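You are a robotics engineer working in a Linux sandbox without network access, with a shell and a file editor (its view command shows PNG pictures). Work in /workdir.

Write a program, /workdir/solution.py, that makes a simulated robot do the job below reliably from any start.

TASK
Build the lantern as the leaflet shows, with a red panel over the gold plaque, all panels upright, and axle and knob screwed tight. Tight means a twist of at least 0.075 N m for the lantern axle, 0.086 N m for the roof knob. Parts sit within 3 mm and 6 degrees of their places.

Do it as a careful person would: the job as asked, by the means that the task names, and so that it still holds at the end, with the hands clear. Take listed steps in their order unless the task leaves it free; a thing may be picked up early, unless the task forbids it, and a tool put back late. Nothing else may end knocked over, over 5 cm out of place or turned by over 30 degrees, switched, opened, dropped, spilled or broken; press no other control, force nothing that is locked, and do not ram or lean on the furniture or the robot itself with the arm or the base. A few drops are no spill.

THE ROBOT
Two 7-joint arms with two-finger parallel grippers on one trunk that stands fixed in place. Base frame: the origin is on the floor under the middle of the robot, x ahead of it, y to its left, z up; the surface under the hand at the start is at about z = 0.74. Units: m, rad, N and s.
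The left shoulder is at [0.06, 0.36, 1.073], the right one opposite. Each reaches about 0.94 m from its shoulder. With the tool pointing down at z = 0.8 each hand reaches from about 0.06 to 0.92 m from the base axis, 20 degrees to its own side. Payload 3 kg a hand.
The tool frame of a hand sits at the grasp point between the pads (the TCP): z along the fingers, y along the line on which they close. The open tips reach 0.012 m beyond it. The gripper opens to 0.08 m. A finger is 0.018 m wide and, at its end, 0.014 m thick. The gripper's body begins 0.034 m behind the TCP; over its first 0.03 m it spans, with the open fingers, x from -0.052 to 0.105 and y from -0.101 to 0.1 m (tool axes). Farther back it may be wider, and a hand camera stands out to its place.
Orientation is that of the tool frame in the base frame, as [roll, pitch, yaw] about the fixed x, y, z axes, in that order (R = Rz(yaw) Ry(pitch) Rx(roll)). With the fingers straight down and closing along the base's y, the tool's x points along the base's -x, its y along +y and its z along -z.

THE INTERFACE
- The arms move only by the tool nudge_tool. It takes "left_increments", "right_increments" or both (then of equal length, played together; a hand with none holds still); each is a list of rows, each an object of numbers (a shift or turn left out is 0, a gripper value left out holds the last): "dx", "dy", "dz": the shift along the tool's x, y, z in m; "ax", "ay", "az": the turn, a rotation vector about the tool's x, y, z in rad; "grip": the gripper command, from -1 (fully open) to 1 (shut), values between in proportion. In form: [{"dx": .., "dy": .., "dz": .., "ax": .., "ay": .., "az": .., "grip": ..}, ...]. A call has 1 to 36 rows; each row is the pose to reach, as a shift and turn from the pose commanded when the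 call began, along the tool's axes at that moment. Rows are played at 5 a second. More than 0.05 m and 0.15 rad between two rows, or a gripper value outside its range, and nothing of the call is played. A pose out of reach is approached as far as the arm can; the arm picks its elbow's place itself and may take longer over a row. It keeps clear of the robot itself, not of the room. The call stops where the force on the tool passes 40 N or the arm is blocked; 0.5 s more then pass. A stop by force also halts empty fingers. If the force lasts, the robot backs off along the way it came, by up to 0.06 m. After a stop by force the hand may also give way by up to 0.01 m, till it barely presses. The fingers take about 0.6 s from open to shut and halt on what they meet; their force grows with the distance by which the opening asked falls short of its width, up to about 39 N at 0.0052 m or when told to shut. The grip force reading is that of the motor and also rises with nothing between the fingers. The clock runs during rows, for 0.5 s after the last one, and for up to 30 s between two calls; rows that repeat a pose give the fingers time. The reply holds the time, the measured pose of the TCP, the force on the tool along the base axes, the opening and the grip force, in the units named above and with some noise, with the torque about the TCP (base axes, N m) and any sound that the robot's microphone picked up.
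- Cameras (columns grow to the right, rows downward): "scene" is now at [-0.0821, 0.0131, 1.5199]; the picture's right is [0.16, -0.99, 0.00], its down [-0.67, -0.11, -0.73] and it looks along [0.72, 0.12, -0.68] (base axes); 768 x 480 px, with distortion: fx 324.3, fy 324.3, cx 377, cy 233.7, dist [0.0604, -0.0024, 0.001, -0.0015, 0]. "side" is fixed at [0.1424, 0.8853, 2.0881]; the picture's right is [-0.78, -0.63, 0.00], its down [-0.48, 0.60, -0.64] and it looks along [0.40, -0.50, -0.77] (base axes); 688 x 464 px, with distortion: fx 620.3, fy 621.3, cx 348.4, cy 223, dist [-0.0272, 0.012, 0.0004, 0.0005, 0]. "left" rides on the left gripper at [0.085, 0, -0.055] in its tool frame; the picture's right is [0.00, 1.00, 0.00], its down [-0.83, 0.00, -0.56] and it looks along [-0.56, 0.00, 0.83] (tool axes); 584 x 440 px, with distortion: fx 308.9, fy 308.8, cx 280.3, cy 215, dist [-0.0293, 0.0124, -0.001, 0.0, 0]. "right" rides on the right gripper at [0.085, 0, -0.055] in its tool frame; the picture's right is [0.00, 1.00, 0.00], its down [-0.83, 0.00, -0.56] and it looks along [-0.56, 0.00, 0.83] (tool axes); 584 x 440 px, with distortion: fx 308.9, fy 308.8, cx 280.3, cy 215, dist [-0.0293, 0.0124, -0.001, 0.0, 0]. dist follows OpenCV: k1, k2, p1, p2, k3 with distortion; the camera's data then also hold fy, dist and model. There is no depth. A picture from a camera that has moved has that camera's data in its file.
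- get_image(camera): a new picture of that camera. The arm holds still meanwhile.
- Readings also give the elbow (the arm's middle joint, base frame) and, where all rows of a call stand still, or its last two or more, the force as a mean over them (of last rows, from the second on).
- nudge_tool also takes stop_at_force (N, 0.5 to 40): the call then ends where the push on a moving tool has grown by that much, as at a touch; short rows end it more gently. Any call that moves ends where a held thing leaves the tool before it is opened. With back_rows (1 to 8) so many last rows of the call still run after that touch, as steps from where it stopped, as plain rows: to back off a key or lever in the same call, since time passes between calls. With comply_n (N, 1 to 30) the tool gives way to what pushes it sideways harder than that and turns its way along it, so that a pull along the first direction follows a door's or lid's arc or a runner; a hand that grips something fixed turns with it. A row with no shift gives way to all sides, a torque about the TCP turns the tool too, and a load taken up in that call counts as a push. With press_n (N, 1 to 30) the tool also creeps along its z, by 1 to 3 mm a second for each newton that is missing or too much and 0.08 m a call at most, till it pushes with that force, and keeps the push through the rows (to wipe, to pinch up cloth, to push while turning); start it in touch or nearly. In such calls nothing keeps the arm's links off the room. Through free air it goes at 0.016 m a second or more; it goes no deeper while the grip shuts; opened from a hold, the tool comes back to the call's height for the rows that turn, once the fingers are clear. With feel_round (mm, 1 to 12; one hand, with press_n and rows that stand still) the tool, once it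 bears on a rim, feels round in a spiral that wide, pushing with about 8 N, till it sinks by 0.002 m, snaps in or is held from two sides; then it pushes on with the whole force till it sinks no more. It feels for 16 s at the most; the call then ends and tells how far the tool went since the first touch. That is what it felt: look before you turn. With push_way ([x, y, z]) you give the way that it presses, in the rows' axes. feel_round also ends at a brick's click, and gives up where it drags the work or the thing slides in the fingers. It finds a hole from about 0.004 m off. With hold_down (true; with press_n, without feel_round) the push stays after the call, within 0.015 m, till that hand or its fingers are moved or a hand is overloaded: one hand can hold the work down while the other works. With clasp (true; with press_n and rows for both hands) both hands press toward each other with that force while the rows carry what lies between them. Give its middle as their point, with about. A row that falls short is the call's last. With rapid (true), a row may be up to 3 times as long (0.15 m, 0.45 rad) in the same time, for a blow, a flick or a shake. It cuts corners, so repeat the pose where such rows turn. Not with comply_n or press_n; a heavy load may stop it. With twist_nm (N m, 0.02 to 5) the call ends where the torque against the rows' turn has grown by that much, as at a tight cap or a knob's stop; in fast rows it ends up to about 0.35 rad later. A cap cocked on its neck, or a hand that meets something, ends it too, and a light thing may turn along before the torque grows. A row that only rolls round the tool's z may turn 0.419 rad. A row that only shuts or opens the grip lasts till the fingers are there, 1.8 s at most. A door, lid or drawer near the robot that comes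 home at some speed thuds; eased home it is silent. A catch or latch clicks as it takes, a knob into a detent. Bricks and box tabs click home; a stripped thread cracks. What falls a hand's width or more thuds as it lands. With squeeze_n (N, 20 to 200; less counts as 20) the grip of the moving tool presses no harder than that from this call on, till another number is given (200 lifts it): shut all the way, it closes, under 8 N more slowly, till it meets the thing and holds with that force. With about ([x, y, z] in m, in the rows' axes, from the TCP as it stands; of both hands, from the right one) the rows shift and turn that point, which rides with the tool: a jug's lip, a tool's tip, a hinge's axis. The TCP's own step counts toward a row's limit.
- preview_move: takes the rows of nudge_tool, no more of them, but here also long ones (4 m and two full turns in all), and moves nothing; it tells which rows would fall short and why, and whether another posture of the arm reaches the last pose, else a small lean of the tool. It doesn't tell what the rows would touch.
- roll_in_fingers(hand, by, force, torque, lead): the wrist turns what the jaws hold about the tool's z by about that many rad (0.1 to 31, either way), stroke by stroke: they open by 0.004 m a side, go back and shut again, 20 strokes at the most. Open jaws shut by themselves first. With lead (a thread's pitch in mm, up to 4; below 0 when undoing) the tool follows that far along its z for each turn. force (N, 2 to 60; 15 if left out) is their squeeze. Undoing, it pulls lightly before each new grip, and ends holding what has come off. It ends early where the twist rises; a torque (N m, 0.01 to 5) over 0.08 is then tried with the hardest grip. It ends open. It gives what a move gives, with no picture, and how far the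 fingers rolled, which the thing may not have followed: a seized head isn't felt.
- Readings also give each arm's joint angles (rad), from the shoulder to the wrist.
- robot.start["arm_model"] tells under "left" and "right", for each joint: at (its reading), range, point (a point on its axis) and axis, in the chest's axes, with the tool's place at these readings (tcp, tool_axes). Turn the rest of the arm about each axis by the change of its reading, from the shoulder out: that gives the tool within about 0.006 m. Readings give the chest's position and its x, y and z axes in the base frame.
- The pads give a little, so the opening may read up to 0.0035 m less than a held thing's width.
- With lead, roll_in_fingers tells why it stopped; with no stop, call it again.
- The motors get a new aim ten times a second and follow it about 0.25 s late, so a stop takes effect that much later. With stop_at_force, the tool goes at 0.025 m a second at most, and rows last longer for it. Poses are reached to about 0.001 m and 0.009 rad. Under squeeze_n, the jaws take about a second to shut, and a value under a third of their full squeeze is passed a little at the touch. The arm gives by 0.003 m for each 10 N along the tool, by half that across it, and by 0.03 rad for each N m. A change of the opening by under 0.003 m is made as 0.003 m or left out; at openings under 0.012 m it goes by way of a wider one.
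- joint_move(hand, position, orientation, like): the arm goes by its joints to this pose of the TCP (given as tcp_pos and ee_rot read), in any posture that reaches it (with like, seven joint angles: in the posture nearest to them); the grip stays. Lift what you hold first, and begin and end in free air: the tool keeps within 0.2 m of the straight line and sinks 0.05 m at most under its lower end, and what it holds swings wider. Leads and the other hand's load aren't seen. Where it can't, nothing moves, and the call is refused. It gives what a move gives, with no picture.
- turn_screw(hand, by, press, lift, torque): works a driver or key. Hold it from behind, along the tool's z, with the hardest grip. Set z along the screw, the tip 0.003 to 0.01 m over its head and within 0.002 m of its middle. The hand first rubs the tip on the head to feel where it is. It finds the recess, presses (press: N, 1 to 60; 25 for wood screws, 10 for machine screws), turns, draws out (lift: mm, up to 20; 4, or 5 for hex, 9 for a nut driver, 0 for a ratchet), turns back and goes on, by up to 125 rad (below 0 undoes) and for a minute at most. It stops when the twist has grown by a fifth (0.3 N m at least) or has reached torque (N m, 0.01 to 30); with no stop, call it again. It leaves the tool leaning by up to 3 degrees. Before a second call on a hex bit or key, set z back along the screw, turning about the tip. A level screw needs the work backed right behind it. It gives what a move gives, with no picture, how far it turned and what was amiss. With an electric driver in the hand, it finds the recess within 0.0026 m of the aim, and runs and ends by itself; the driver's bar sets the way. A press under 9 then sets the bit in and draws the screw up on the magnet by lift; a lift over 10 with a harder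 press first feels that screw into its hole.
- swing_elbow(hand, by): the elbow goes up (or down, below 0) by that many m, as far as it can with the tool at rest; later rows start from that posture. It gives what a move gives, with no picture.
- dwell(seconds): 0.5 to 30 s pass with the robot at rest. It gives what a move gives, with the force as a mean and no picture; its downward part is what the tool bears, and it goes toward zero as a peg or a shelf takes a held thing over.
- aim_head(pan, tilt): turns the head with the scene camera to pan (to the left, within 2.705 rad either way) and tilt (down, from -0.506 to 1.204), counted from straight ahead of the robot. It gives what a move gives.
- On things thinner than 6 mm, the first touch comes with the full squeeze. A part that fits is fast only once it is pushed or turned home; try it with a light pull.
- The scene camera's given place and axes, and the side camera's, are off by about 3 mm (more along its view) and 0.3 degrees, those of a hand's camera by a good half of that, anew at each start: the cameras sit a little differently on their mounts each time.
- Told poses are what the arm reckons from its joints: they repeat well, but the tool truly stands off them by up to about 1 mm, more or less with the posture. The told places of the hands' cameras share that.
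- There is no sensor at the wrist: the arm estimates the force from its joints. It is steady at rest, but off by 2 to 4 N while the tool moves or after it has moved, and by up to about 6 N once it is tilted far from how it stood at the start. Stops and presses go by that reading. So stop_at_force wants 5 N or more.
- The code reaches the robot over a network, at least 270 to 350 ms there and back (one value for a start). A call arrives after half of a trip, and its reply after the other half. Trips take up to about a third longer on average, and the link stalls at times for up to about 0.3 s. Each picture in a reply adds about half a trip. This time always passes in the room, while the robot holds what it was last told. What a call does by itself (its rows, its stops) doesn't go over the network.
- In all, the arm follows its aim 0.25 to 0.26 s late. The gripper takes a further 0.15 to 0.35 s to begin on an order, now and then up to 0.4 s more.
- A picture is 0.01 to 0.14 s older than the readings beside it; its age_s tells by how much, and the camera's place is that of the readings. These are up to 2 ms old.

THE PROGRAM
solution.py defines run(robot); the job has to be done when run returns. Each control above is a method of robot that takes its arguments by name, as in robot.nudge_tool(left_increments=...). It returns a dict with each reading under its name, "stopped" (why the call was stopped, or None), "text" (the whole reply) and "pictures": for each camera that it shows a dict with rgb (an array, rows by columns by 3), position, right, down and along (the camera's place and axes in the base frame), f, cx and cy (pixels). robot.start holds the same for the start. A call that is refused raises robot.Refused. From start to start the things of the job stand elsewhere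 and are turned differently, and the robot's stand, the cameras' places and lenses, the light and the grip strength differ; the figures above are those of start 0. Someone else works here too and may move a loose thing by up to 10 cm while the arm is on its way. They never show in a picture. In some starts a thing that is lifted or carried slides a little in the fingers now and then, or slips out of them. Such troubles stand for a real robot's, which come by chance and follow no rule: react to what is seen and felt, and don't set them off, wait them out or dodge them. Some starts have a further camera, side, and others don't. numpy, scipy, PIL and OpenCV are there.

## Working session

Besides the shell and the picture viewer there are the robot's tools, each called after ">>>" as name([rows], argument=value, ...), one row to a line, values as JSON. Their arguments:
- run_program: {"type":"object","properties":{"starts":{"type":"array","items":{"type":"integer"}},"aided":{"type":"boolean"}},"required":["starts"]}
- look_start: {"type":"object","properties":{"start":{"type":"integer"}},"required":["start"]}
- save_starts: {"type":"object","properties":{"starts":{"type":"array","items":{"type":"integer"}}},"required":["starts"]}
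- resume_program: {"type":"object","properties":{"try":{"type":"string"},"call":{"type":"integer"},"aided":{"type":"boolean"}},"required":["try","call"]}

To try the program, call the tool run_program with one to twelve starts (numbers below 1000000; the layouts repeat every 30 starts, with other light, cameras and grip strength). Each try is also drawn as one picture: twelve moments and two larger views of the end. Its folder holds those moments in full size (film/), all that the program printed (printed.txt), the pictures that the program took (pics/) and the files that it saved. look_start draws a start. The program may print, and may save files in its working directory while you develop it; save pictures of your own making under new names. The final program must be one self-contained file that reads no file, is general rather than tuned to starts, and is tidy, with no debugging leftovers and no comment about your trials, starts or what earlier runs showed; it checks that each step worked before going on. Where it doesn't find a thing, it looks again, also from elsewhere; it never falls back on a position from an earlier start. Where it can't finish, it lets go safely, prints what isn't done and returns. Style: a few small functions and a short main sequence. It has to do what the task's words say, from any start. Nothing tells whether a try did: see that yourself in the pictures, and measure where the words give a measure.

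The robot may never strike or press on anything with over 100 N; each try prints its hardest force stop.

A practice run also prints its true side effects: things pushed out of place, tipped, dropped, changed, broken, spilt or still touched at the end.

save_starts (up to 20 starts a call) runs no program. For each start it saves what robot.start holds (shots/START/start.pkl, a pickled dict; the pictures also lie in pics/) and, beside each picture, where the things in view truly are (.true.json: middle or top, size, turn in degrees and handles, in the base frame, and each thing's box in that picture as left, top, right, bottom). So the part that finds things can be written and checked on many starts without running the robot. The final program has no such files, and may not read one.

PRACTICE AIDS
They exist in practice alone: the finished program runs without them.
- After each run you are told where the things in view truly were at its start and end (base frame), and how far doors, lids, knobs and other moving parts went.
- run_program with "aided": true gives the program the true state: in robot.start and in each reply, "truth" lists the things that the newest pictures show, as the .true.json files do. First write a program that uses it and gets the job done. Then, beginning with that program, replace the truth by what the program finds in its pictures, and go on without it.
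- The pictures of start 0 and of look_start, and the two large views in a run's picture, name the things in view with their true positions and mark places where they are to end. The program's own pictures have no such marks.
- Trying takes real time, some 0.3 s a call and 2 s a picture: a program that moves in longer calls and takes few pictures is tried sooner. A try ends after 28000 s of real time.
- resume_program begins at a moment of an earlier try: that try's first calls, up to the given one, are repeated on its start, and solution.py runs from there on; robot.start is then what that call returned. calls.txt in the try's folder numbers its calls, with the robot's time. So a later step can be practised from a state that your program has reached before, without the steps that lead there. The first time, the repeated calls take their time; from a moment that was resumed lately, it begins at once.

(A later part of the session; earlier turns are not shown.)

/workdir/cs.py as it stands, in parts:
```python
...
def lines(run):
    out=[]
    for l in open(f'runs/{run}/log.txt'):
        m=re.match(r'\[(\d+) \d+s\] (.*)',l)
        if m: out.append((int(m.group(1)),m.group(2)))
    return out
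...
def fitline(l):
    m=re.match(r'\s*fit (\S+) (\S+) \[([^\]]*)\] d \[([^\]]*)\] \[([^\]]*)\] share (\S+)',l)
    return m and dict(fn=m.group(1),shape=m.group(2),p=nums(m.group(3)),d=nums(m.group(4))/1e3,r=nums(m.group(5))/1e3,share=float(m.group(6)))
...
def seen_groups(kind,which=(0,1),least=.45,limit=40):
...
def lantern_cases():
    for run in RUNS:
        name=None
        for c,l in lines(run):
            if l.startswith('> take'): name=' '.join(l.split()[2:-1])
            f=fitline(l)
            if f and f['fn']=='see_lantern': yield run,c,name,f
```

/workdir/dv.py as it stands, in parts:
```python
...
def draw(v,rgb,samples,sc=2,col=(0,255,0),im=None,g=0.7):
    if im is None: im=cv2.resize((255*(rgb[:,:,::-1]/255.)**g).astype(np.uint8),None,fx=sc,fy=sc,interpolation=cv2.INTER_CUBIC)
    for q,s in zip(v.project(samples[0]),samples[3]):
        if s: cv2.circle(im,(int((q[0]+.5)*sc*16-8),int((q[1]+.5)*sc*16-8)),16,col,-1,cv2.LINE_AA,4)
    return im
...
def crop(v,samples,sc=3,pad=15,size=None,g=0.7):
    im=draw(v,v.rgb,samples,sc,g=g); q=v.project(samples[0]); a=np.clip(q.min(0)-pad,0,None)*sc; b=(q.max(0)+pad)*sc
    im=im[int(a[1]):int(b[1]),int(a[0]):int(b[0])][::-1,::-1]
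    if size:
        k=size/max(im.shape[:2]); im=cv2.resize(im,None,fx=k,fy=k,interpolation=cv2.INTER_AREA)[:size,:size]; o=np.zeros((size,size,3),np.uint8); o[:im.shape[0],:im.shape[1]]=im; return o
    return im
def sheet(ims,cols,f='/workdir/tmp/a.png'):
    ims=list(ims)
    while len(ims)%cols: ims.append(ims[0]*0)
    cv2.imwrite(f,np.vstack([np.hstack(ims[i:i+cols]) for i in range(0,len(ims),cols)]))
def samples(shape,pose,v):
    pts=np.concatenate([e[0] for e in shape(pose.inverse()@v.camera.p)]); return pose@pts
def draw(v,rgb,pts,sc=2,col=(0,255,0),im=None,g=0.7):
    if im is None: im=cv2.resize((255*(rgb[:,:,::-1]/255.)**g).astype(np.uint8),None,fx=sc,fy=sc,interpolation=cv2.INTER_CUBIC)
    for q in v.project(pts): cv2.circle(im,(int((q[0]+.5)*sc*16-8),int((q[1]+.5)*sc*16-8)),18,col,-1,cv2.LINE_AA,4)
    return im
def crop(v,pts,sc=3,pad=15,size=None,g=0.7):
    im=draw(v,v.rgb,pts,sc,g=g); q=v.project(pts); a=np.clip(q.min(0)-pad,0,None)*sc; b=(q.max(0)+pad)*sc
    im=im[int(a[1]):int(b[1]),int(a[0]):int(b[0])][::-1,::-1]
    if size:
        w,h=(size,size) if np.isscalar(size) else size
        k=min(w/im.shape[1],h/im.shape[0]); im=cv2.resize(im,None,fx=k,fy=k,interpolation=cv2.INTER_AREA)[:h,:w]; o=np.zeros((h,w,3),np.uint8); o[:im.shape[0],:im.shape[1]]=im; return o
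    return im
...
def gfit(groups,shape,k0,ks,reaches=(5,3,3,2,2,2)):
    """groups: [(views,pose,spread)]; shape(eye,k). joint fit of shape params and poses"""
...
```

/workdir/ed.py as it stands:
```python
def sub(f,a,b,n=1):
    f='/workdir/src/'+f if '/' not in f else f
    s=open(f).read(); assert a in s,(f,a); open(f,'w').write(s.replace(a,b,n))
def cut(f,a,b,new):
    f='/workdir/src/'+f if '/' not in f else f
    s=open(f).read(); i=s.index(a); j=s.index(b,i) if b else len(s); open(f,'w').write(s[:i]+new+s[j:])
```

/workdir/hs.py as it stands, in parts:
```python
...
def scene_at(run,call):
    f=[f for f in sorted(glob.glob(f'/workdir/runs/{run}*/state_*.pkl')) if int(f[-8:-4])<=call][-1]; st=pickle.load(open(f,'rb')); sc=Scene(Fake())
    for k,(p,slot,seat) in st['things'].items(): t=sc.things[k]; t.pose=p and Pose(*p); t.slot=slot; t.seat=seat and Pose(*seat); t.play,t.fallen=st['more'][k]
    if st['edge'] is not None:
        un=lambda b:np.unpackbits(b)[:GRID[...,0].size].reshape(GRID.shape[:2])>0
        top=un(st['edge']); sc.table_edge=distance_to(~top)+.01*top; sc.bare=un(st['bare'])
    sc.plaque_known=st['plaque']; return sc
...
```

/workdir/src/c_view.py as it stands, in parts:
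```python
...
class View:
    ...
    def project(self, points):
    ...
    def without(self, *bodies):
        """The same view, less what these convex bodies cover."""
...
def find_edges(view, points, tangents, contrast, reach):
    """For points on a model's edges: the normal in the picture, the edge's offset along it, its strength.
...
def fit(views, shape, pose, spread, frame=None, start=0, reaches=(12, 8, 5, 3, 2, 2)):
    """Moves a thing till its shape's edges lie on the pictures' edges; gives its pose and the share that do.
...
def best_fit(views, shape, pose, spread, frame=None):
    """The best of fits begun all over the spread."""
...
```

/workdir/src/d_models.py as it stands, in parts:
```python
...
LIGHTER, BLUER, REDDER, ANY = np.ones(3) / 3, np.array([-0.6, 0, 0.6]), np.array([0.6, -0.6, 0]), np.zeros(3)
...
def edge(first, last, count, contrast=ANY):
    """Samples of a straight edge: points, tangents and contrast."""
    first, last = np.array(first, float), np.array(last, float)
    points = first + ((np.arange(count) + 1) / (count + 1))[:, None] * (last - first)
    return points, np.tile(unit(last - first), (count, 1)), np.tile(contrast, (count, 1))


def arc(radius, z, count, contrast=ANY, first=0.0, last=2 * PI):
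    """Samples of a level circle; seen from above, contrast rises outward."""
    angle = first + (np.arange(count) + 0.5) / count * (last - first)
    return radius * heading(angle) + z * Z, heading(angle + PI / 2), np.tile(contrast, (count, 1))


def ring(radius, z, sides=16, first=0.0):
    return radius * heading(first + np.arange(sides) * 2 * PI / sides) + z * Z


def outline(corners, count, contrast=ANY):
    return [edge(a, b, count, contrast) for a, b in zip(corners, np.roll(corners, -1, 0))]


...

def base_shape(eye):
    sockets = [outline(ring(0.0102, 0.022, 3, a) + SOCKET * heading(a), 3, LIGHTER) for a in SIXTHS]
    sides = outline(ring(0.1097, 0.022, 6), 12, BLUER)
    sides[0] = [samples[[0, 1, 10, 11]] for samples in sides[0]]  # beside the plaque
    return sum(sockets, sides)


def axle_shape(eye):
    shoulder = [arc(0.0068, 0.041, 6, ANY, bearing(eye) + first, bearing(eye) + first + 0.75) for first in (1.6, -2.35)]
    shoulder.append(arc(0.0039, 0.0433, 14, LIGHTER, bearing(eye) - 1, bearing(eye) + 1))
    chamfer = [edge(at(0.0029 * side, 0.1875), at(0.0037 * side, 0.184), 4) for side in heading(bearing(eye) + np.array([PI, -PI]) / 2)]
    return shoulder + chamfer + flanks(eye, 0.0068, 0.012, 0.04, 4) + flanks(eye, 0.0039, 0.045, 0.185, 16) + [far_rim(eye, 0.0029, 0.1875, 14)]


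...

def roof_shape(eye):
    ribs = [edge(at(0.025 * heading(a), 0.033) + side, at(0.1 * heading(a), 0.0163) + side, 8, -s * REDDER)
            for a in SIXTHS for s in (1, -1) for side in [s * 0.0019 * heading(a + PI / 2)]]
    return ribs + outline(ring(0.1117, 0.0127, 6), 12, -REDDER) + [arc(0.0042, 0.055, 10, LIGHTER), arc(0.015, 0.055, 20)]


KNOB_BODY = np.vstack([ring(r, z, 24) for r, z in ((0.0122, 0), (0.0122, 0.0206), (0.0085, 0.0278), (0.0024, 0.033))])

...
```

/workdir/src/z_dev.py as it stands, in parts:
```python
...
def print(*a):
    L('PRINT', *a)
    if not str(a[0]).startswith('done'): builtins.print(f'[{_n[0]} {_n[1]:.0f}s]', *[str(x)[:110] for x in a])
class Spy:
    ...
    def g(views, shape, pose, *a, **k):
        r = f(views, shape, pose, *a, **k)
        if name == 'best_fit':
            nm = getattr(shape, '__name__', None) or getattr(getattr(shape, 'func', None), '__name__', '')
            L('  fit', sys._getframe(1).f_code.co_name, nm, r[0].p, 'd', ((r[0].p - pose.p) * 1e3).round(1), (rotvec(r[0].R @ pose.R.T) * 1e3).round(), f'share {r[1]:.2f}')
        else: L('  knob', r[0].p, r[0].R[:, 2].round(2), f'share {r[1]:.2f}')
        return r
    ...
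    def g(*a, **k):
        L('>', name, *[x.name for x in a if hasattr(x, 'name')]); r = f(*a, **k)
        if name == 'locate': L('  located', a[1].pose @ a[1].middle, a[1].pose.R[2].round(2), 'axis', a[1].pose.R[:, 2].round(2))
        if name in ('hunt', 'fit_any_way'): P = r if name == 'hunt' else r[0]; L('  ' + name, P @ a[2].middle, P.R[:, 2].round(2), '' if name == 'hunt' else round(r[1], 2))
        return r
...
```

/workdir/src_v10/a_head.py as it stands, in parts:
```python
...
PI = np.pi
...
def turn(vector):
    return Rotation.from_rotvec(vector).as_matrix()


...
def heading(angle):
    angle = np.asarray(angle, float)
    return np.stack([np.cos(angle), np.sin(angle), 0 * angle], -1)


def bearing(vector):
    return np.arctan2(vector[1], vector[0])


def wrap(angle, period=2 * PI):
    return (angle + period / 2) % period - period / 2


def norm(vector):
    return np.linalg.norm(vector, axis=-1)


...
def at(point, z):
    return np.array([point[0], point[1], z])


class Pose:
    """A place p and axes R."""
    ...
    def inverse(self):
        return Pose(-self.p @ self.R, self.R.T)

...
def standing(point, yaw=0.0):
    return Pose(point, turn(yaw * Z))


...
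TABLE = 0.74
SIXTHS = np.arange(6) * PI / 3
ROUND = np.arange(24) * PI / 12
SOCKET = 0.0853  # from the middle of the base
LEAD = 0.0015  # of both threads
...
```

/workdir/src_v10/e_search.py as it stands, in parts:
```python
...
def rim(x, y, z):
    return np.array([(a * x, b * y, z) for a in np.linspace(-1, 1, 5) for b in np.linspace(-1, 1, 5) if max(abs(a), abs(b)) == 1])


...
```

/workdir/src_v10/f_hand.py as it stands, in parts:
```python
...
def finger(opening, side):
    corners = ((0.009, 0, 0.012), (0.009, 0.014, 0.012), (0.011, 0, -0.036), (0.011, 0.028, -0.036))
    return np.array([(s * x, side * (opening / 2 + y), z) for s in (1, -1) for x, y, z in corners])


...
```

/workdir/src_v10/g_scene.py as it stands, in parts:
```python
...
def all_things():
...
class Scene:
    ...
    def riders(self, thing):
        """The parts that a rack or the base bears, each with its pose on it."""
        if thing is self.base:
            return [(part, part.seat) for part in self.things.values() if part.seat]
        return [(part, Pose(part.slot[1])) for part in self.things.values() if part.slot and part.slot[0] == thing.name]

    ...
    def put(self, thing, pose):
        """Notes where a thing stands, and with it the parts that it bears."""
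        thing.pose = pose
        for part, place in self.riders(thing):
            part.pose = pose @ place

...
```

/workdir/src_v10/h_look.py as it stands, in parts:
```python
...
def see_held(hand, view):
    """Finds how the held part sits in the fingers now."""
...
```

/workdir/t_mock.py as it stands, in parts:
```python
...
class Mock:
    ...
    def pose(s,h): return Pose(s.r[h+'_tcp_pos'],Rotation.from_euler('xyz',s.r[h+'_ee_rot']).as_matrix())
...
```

View /workdir/tmp/a.png

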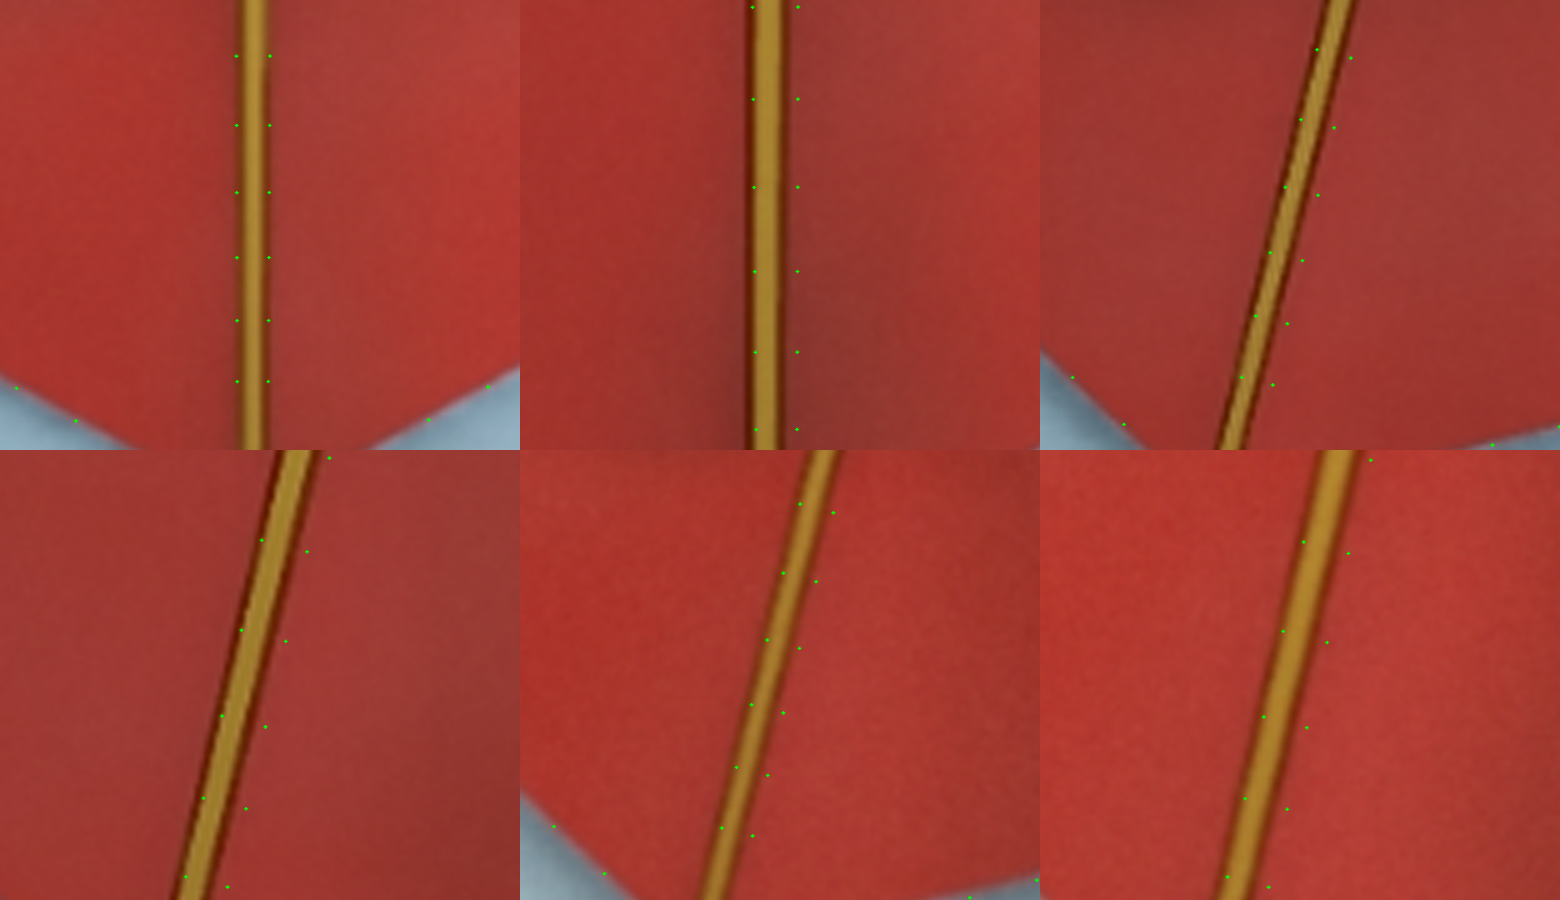

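```bash
cd /workdir && cat > t45.py <<'EOF'
from cs import *
G=seen_groups('roof',least=.4); G=[g[:3] for g in G]
for C in (-REDDER,LIGHTER,np.array([-.2,.8,-.2])):
    def sh(eye,k):
        ribs=[edge(at(0.025*heading(a),k[0])+side,at(0.1*heading(a),k[1])+side,8,(s*C if C[0]<-.5 else -s*C*-1)) for a in SIXTHS for s in(1,-1) for side in [s*k[2]*heading(a+PI/2)]]
        return ribs+outline(ring(k[3],k[4],6),12,-REDDER)+[arc(k[5],k[7],10,LIGHTER),arc(k[6],k[7],20)]
    k,P=gfit(G,sh,[.0342,.017,.0011,.112,.0124,.0046,.015,.0546],[.001]*8,reaches=(3,3,2,2,2,2,2))
    print([round(fit(g[0],lambda e:sh(e,k),p,g[2],reaches=(3,2,2))[1],2) for g,p in zip(G,P)])
EOF
python t45.py | sed 's/np.float64//g'
```

```text
k [0.0344 0.0171 0.0009 0.112  0.0125 0.0046 0.0149 0.0547] sd mm [0.3773 0.3683 0.0293 0.3167 0.4042 0.0559 0.0622 0.2976] share 0.63
[(0.85), (0.94), (0.93), (0.97), (0.92), (0.97), (0.95), (0.9), (0.78), (0.71), (0.8), (0.69)]
k [0.0344 0.0171 0.0009 0.112  0.0125 0.0046 0.0149 0.0547] sd mm [0.3627 0.3564 0.0263 0.3166 0.4036 0.056  0.0622 0.2974] share 0.68
[(0.9), (0.96), (0.93), (0.99), (0.92), (0.99), (0.95), (0.99), (0.96), (0.81), (0.96), (0.81)]
k [0.0344 0.0171 0.0009 0.112  0.0125 0.0046 0.0149 0.0547] sd mm [0.3686 0.3627 0.0272 0.3165 0.4036 0.056  0.0621 0.2972] share 0.66
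[(0.89), (0.97), (0.93), (0.99), (0.92), (0.99), (0.96), (0.97), (0.85), (0.78), (0.86), (0.74)]
```

```bash
cd /workdir && python - <<'EOF'
from ed import *
cut('d_models.py','def roof_shape','KNOB_BODY','''def roof_shape(eye):
    ribs = [edge(at(0.025 * heading(a), 0.0344) + side, at(0.1 * heading(a), 0.0171) + side, 8, s * LIGHTER)
            for a in SIXTHS for s in (1, -1) for side in [s * 0.0009 * heading(a + PI / 2)]]
    return ribs + outline(ring(0.112, 0.0125, 6), 12, -REDDER) + [arc(0.0046, 0.0548, 10, LIGHTER), arc(0.015, 0.0548, 20)]


''')
EOF
cat >> cs.py <<'EOF'
def lantern_case(run,c,name,f):
    """scene, masked view, logged base pose"""
    sc=scene_at(run,c); v=VC(run,c); part=sc.things[name]; B=standing(at(f['p'],TABLE),sc.base.pose.yaw+f['r'][2])
    held=[fitline(l) for k,l in lines(run) if k==c and 'see_held' in l]
    hide=[v.tool@finger(part.width if held else .05,s) for s in(1,-1)]
    if held:
        yaw=bearing(v.tool.R[:,1])-PI/2; hide+=[standing(held[0]['p'],yaw)@b for b in part.bodies]
    return sc,v.without(*hide),B,(held[0]['p'] if held else None)
EOF
cat > t46.py <<'EOF'
from cs import *
G=[]
for run,c,name,f in lantern_cases():
    if name is None or f['shape']!='base_shape' or f['share']<.33 or (run[-3:],c//40) in(('194',4),('194',5),('185',7),('185',8)): continue
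    sc,v,B,_=lantern_case(run,c,name,f); sc.put(sc.base,B)
    v=v.without(*[p.pose@b for p,_ in sc.riders(sc.base) for b in p.bodies]); G.append(([v],B,(.002,.002,.0005,.002,.002,.02)))
G=G[::2]; print(len(G))
def sh(eye,k):
    parts=[e for a in SIXTHS for e in outline(ring(k[0],.022,3,a)+k[1]*heading(a),3,LIGHTER)]
    top,foot=outline(ring(k[2],.022,6),16,BLUER),outline(ring(k[3],k[4],6),16,BLUER); rim=outline(ring(k[5],.022,6),16)
    for i,a in enumerate(SIXTHS):
        near=eye@heading(a+PI/6)>.095
        if i: parts+=[foot[i],rim[i]] if near else [top[i]]
    return parts
k,P=gfit(G,sh,[.0102,.0853,.11,.11,0,.11],[.001]*6)
ims=[crop(g[0][0],samples(lambda e:sh(e,k),p,g[0][0]),3,8,(520,440)) for g,p in list(zip(G,P))[3::7][:9]]; sheet(ims,3)
print(np.round([fit(g[0],lambda e:sh(e,k),p,g[2],reaches=(3,2,2))[1] for g,p in zip(G,P)],2))
EOF
time python t46.py
```

```text
67
k [0.0112 0.0855 0.1106 0.1082 0.0001 0.1109] sd mm [0.062  0.0535 0.0496 0.1898 0.9479 0.1372] share 0.55
[1.   0.98 0.5  0.49 1.   1.   0.45 0.76 0.96 0.46 0.75 0.98 0.67 0.7  1.   0.96 0.98 0.67 1.   0.98 0.48 0.45 1.   0.5  0.81 0.76 1.   1.   1.   1.   1.
 1.   1.   1.   0.98 0.72 0.71 0.99 0.92 0.42 1.   1.   1.   1.   1.   1.   0.07 0.49 0.73 0.73 0.72 0.72 0.77 0.63 0.98 1.   0.47 0.75 0.97 0.9  0.47 0.89
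 0.73 0.47 1.   0.97 0.45]
real	0m30.338s
user	0m30.626s
sys	0m1.132s
```

View /workdir/tmp/a.png

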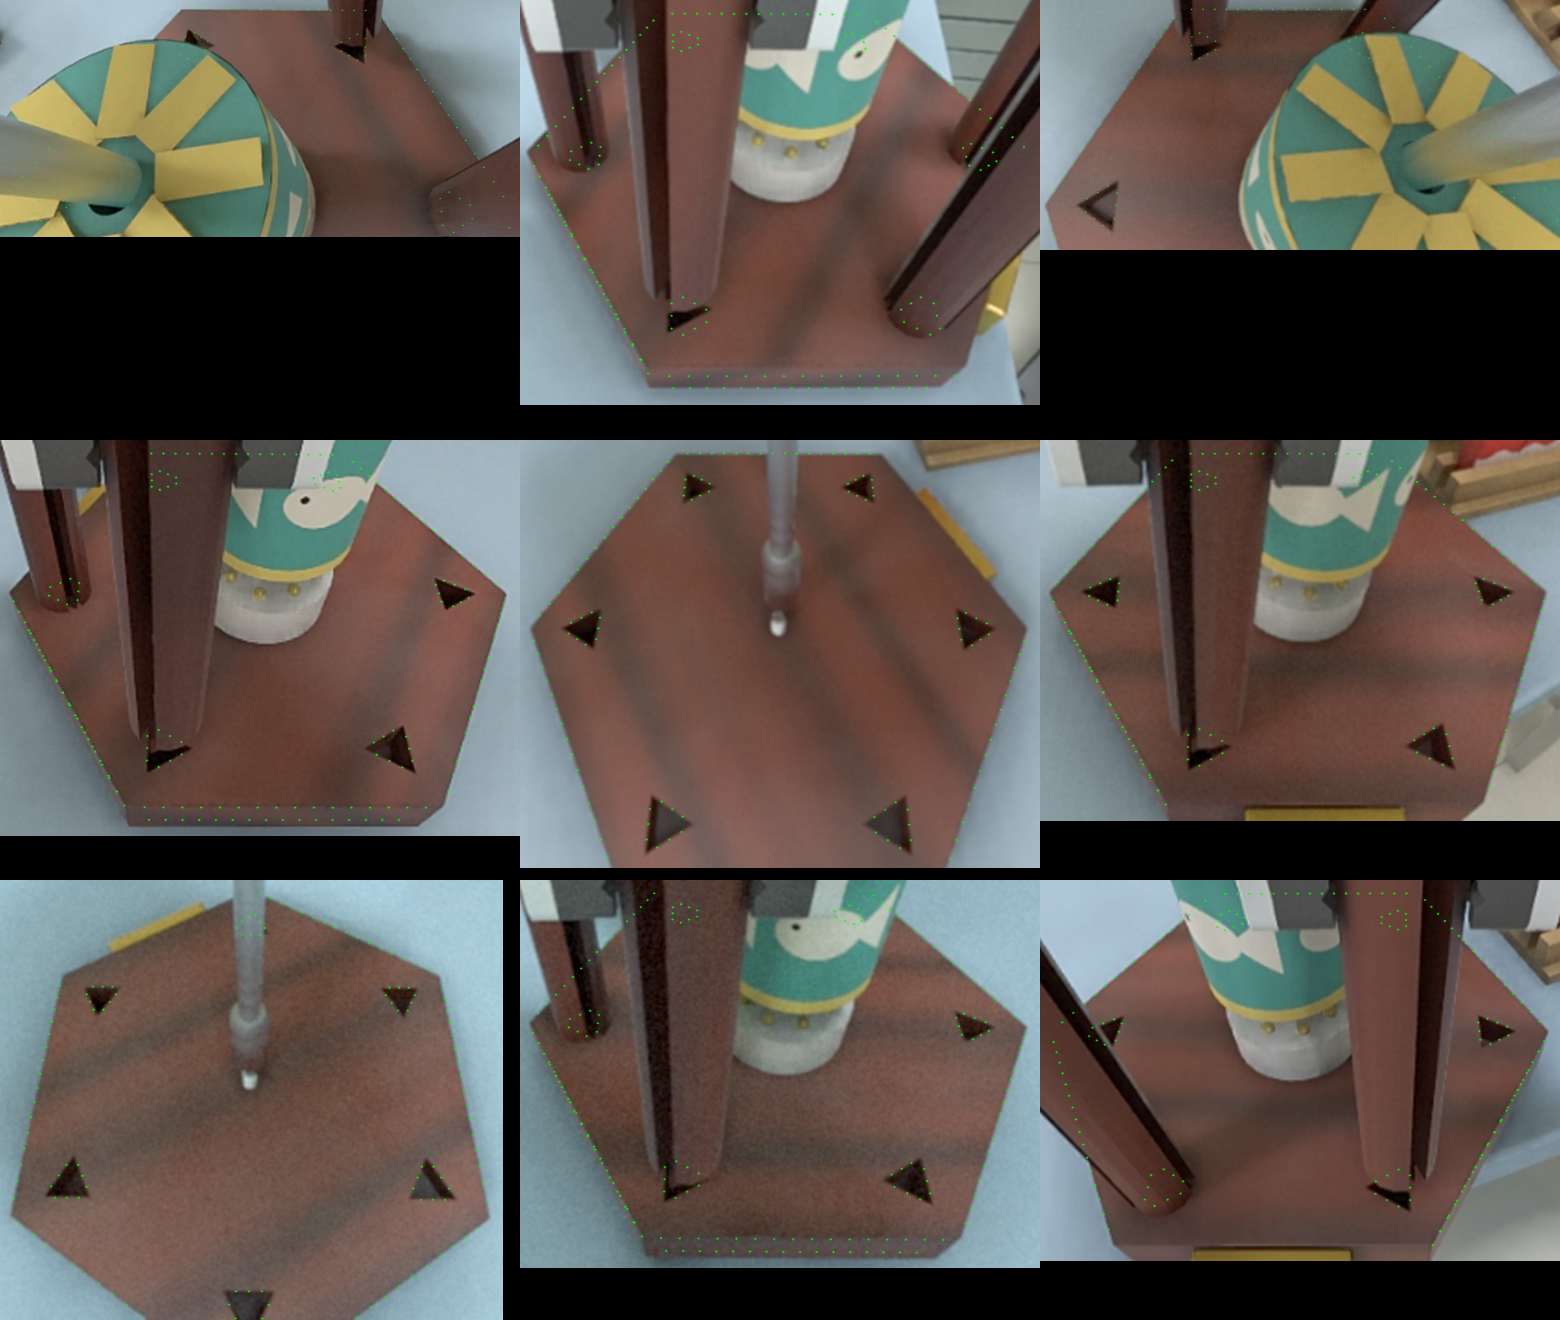

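```bash
cd /workdir && sed -i 's/top,foot=outline(ring(k\[2\],.022,6),16,BLUER),outline(ring(k\[3\],k\[4\],6),16,BLUER); rim=outline(ring(k\[5\],.022,6),16)/top,foot=outline(ring(k[2],.022,6),16,BLUER),outline(ring(k[2],k[3],6),16,BLUER); rim=outline(ring(k[2],.022,6),16)/; s/\[.0102,.0853,.11,.11,0,.11\],\[.001\]\*6/[.0112,.0855,.1106,0],[.001,.001,.001,.003]/; s/near=eye@heading(a+PI\/6)>.095/near=eye@heading(a+PI\/6)>.0958/' t46.py && python t46.py
```

```text
67
k [ 0.0112  0.0855  0.1106 -0.0014] sd mm [0.0624 0.0534 0.0466 0.367 ] share 0.54
[1.   0.84 0.5  0.49 1.   0.78 0.45 0.75 0.87 0.46 0.66 0.98 0.67 0.73 1.   0.96 0.75 0.67 1.   0.86 0.48 0.45 1.   0.5  0.83 0.83 1.   1.   1.   1.   1.
 1.   1.   1.   0.98 0.86 0.71 0.99 0.81 0.42 1.   1.   1.   1.   1.   1.   0.07 0.49 0.71 0.73 0.76 0.73 0.79 0.54 0.98 0.77 0.47 0.79 0.97 0.81 0.47 0.89
 0.9  0.47 1.   0.86 0.45]
```

View /workdir/tmp/a.png

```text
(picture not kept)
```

```bash
cd /workdir && python - <<'EOF'
from ed import *
cut('d_models.py','def base_shape','def axle_shape','''def base_shape(eye):
    parts = [side for a in SIXTHS for side in outline(ring(0.0112, 0.022, 3, a) + SOCKET * heading(a), 3, LIGHTER)]
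    tops, rims, feet = (outline(ring(0.1106, z, 6), 16, contrast) for z, contrast in ((0.022, BLUER), (0.022, ANY), (-0.001, BLUER)))
    for k, outward in enumerate(heading(SIXTHS + PI / 6)):
        facing = (eye @ outward - 0.0958) / eye[2]
        edges = [tops[k]] if facing < 0 else [rims[k]] + [feet[k]] * int(facing > 0.22)
        parts += edges if k else [[samples[[0, 1, 2, -3, -2, -1]] for samples in side] for side in edges]  # beside the plaque
    return parts


''')
sub('a_head.py','SOCKET = 0.0853','SOCKET = 0.0855')
EOF
cat > t47.py <<'EOF'
# see_lantern on recorded views: old result, new result, and from displaced priors
from cs import *
def one(x):
    run,c,name,f=x
    sc,v,B,hp=lantern_case(run,c,name,f); B0=sc.base.pose
    v=v.without(*[p.pose@b for p,_ in sc.riders(sc.base) for b in p.bodies]); out=[]
    pt=B0.inverse()@at(hp,TABLE+.022)
    for d in ((0,0,0),(.003,0,.02),(0,-.003,0),(-.003,.003,-.02)):
        P,s=best_fit([v],base_shape,standing(B0.p+np.r_[d[:2],0],B0.yaw+d[2]),(0.003,0.003,0.0005,0.002,0.002,0.025)); out.append((P@pt,s))
    R=v.tool.R; q=np.array([o[0] for o in out])
    return run,c,name,f['share'],out[0][1],((q[0]-B0@pt)@R*1e3)[:2],((B@pt-B0@pt)@R*1e3)[:2],norm((q-q[0])[:,:2]).max()*1e3,wrap(bearing(hp-B0.p)-bearing(R[:,0]))
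if __name__=='__main__':
    from multiprocessing import Pool
    C=[x for x in lantern_cases() if x[2] and 'post' in x[2] and x[3]['shape']=='base_shape']
    R=Pool(2).map(one,C)
    for r in R:
        if r[4]<.55 or r[7]>.4 or norm(r[5])>1.8 or norm(r[5]-r[6])>1.2: print(r[0][9:],r[1],r[2],'share %.2f -> %.2f'%r[3:5],'new',r[5].round(1),'old',r[6].round(1),'scatter %.1f side %.1f'%r[7:9])
    for nm,sel in (('outside',lambda r:abs(r[8])<1),('inside',lambda r:abs(r[8])>2)):
        S=[r for r in R if sel(r)]; print(nm,len(S),'share',np.percentile([r[4] for r in S],(0,10,50)).round(2),'new-old',np.median([r[5]-r[6] for r in S],0).round(2),'mad new',np.median(abs(np.array([r[5] for r in S])),0).round(2),'old',np.median(abs(np.array([r[6] for r in S])),0).round(2))
EOF
time python t47.py
```

```text
76 148 post 3 share 0.40 -> 0.48 new [ 0.6 -0.2] old [ 0.2 -0.5] scatter 0.4 side 2.6
76 160 post 4 share 0.39 -> 0.46 new [-0.6 -0.2] old [-0.9 -0.7] scatter 0.4 side 2.6
76 174 post 5 share 0.41 -> 0.50 new [-0.4 -0.2] old [-0.8 -0.5] scatter 0.4 side 2.6
79 317 post 1 share 0.37 -> 0.45 new [-0.8 -0.4] old [-1.7 -0.2] scatter 0.4 side 2.6
79 331 post 6 share 0.38 -> 0.45 new [0.8 1.2] old [0.2 1.2] scatter 0.7 side 2.6
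90 189 post 3 share 0.35 -> 0.44 new [-0.4 -0.6] old [ 0.  -0.8] scatter 0.5 side 2.6
90 203 post 4 share 0.32 -> 0.45 new [-0.9  0.7] old [-0.6  0.7] scatter 0.4 side 2.6
106 126 post 2 share 0.31 -> 0.27 new [-0.1  1.2] old [-0.4  1.2] scatter 2.0 side 2.6
106 154 post 4 share 0.55 -> 0.90 new [ 0.8 -2.5] old [ 0.7 -2.9] scatter 0.2 side -0.5
109 169 post 1 share 0.31 -> 0.41 new [0.5 0.3] old [ 0.1 -0.3] scatter 0.9 side 2.6
109 184 post 6 share 0.34 -> 0.43 new [0.3 0.9] old [-0.2  0.6] scatter 0.1 side 2.6
120 128 post 2 share 0.55 -> 0.98 new [-0.3  1.1] old [-0.  -0.1] scatter 0.1 side 0.5
120 142 post 3 share 0.34 -> 0.43 new [ 1.3 -0.4] old [ 0.9 -1.1] scatter 0.5 side 2.6
120 155 post 4 share 0.35 -> 0.45 new [-1.   0.7] old [-1.1 -0.3] scatter 0.8 side 2.6
120 169 post 5 share 0.37 -> 0.45 new [-0.8  0.2] old [-1.1 -0.5] scatter 0.3 side 2.6
132 149 post 2 share 0.37 -> 0.54 new [1.2 0.3] old [ 1.3 -0.4] scatter 0.1 side 2.6
132 164 post 3 share 0.37 -> 0.50 new [ 0.2 -0.2] old [0.2 0.5] scatter 0.2 side -2.6
139 211 post 1 share 0.55 -> 0.91 new [-1.3  1.9] old [-1.1  1.2] scatter 0.1 side 0.5
139 225 post 6 share 0.32 -> 0.43 new [ 0.1 -0.1] old [-0.5 -0.5] scatter 0.8 side 2.6
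139 239 post 5 share 0.32 -> 0.45 new [-0.7  1.2] old [-0.9  0.3] scatter 0.7 side 2.6
150 239 post 2 share 0.59 -> 0.95 new [0.2 3. ] old [0.5 3.2] scatter 0.0 side 0.5
150 253 post 3 share 0.33 -> 0.42 new [ 0.3 -0.4] old [-0.5  0.1] scatter 1.1 side 2.6
150 266 post 4 share 0.32 -> 0.43 new [0.2 0.6] old [-0.3  0.8] scatter 0.6 side 2.6
150 282 post 5 share 0.32 -> 0.41 new [-0.   1.5] old [-0.4  1.7] scatter 0.3 side 2.6
162 402 post 2 share 0.49 -> 0.53 new [-0.5 -0.6] old [-0.8 -0.7] scatter 0.1 side 2.6
162 427 post 3 share 0.22 -> 0.25 new [0.1 0.6] old [-0.2  0.8] scatter 3.4 side 2.6
162 439 post 3 share 0.29 -> 0.28 new [0.1 0.4] old [-0.2  0.3] scatter 0.6 side 2.6
162 441 post 3 share 0.27 -> 0.25 new [0.2 0.5] old [-0.4  1. ] scatter 3.4 side 2.6
162 448 post 3 share 0.21 -> 0.23 new [0.2 0.1] old [-0.2  1.7] scatter 3.0 side 2.6
162 450 post 3 share 0.32 -> 0.25 new [0.3 0.4] old [0.2 0. ] scatter 3.4 side 2.6
162 540 post 5 share 0.67 -> 0.90 new [-1.3  1.7] old [-0.9  1.6] scatter 0.1 side -0.5
183 142 post 1 share 0.35 -> 0.45 new [0.1 0.5] old [-0.2 -0. ] scatter 0.6 side 2.6
183 156 post 6 share 0.38 -> 0.45 new [-0.1  0.9] old [-0.2  0. ] scatter 0.5 side 2.6
185 253 post 4 share 0.33 -> 0.45 new [1.  0.2] old [ 0.6 -0.4] scatter 0.5 side 2.6
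185 269 post 5 share 0.39 -> 0.45 new [0.4 0.4] old [-0.1  0.3] scatter 0.4 side 2.6
185 284 post 6 share 0.38 -> 0.45 new [0.2 0.6] old [-0.4  0.5] scatter 0.3 side 2.6
185 298 post 1 share 0.37 -> 0.70 new [-1.  -0.9] old [ 5.7 -4.7] scatter 0.2 side -0.5
185 300 post 1 share 0.39 -> 0.65 new [-0.8 -1.1] old [ 6.6 -5.4] scatter 0.8 side -0.4
185 308 post 1 share 0.39 -> 0.65 new [-0.9 -1. ] old [ 6.4 -5.2] scatter 0.1 side -0.4
185 315 post 1 share 0.39 -> 0.76 new [-1.  -1.1] old [ 6.3 -5.3] scatter 0.1 side -0.4
185 321 post 1 share 0.40 -> 0.88 new [-0.9 -0.9] old [ 7.  -5.3] scatter 0.0 side -0.4
185 329 post 1 share 0.40 -> 0.85 new [-1.  -0.8] old [ 6.8 -5.3] scatter 0.1 side -0.4
185 346 post 1 share 0.31 -> 0.41 new [ 0.1 -0.6] old [-0.1 -0.1] scatter 0.3 side -2.6
189 156 post 3 share 0.48 -> 0.54 new [0.3 0.7] old [-0.7 -0.3] scatter 0.1 side -2.6
189 183 post 1 share 0.74 -> 0.89 new [-1.9  2.1] old [-1.2  1. ] scatter 0.1 side -0.5
189 198 post 6 share 0.35 -> 0.46 new [-0.5 -2.1] old [-1. -3.] scatter 0.3 side 2.6
189 215 post 5 share 0.39 -> 0.45 new [ 1.5 -1. ] old [ 0.6 -1.7] scatter 0.8 side 2.6
189 229 post 4 share 0.32 -> 0.41 new [0.5 0.2] old [-0.3 -0.4] scatter 0.3 side -2.6
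189 236 post 4 share 0.31 -> 0.41 new [1.  0.4] old [0.5 0.2] scatter 0.4 side -2.6
194 155 post 3 share 0.35 -> 0.43 new [0.1 0.3] old [-0.1 -0.2] scatter 0.5 side 2.6
194 168 post 4 share 0.36 -> 0.45 new [-0.4  0.7] old [-0.4  0. ] scatter 0.5 side 2.6
194 183 post 5 share 0.35 -> 0.46 new [-0.7  0.6] old [-0.8 -0.2] scatter 0.3 side 2.6
194 198 post 6 share 0.42 -> 0.81 new [-1.2 -0.1] old [ 5.9 -4. ] scatter 0.1 side -0.5
194 200 post 6 share 0.41 -> 0.80 new [-1.4 -0.1] old [ 6.4 -4.7] scatter 0.2 side -0.4
194 207 post 6 share 0.41 -> 0.78 new [-1.4  0.1] old [ 6.6 -4.6] scatter 0.1 side -0.4
194 213 post 6 share 0.42 -> 0.72 new [-1.2  0.3] old [ 6.8 -4.4] scatter 0.1 side -0.4
194 221 post 6 share 0.42 -> 0.82 new [-1.5  0.2] old [ 6.6 -4.7] scatter 0.1 side -0.4
194 229 post 6 share 0.44 -> 0.77 new [-1.5  0.5] old [ 6.9 -4.4] scatter 0.1 side -0.4
194 246 post 6 share 0.34 -> 0.41 new [ 0.3 -0.4] old [ 0.3 -0.3] scatter 0.2 side -2.7
outside 60 share [0.65 0.73 0.87] new-old [-0.48  0.35] mad new [0.72 0.53] old [0.52 0.6 ]
inside 50 share [0.23 0.28 0.45] new-old [0.37 0.16] mad new [0.37 0.47] old [0.39 0.39]
real	0m44.074s
user	1m24.496s
sys	0m0.986s
```

```bash
cd /workdir && cat >> cs.py <<'EOF'
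class H: pass
def held_case(run,c,name,yaw=None,off=(0,0,0),pv=0):
    h=H(); h.held=all_things()[name]; v=VC(run,c); h.pose=v.tool
    res=[]
    for g in ([h.held.grips[yaw]] if yaw is not None else h.held.grips[:2] if 'post' in name else h.held.grips[:1]):
        hold=Pose(off,turn(pv*Y))@g.inverse(); res.append((fit([v],h.held.shape,h.pose@hold,(.001,.001,.001,.004,.01,.02),h.pose)[1],hold))
    h.hold=max(res,key=lambda r:r[0])[1]; return h,v
def draw_hits(v,shape,P,sc=3,reach=2):
    pts,tg,c=map(np.concatenate,zip(*shape(P.inverse()@v.camera.p))); n,gap,w,seen=find_edges(v,P@pts,tg@P.R.T,c,reach)
    ok=(abs(gap)<1.2)&(w>.3); im=draw(v,v.rgb,(P@pts)[ok],sc); im=draw(v,v.rgb,(P@pts)[~ok&seen],sc,(255,0,255),im); return im,v.project(P@pts)
def hits_crop(v,shape,P,size,sc=3,pad=10):
    im,q=draw_hits(v,shape,P,sc); a=np.clip(q.min(0)-pad,0,None)*sc; b=(q.max(0)+pad)*sc; im=im[int(a[1]):int(b[1]),int(a[0]):int(b[0])][::-1,::-1]
    w,h=size; k=min(w/im.shape[1],h/im.shape[0]); im=cv2.resize(im,None,fx=k,fy=k,interpolation=cv2.INTER_AREA)[:h,:w]; o=np.zeros((h,w,3),np.uint8); o[:im.shape[0],:im.shape[1]]=im; return o
EOF
cat > t48.py <<'EOF'
from cs import *
ims=[]
for run,c in (('032_start162',464),('029_start132',176),('033_start194',140),('033_start194',183),('033_start183',142),('032_start150',224)):
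    h,v=held_case(run,c,'post 1'); see_held(h,v); print((h.hold.p*1e3).round(1)); ims.append(hits_crop(v,h.held.shape,h.pose@h.hold,(262,800),4))
sheet(ims,6)
EOF
python t48.py
```

```text
[ -0.1  -0.2 126.4]
[  0.3  -0.5 127.1]
[ -0.    0.1 126.5]
[  0.3   0.2 126.4]
[ -0.1   0.1 126.7]
[  0.5  -0.3 127.2]
```

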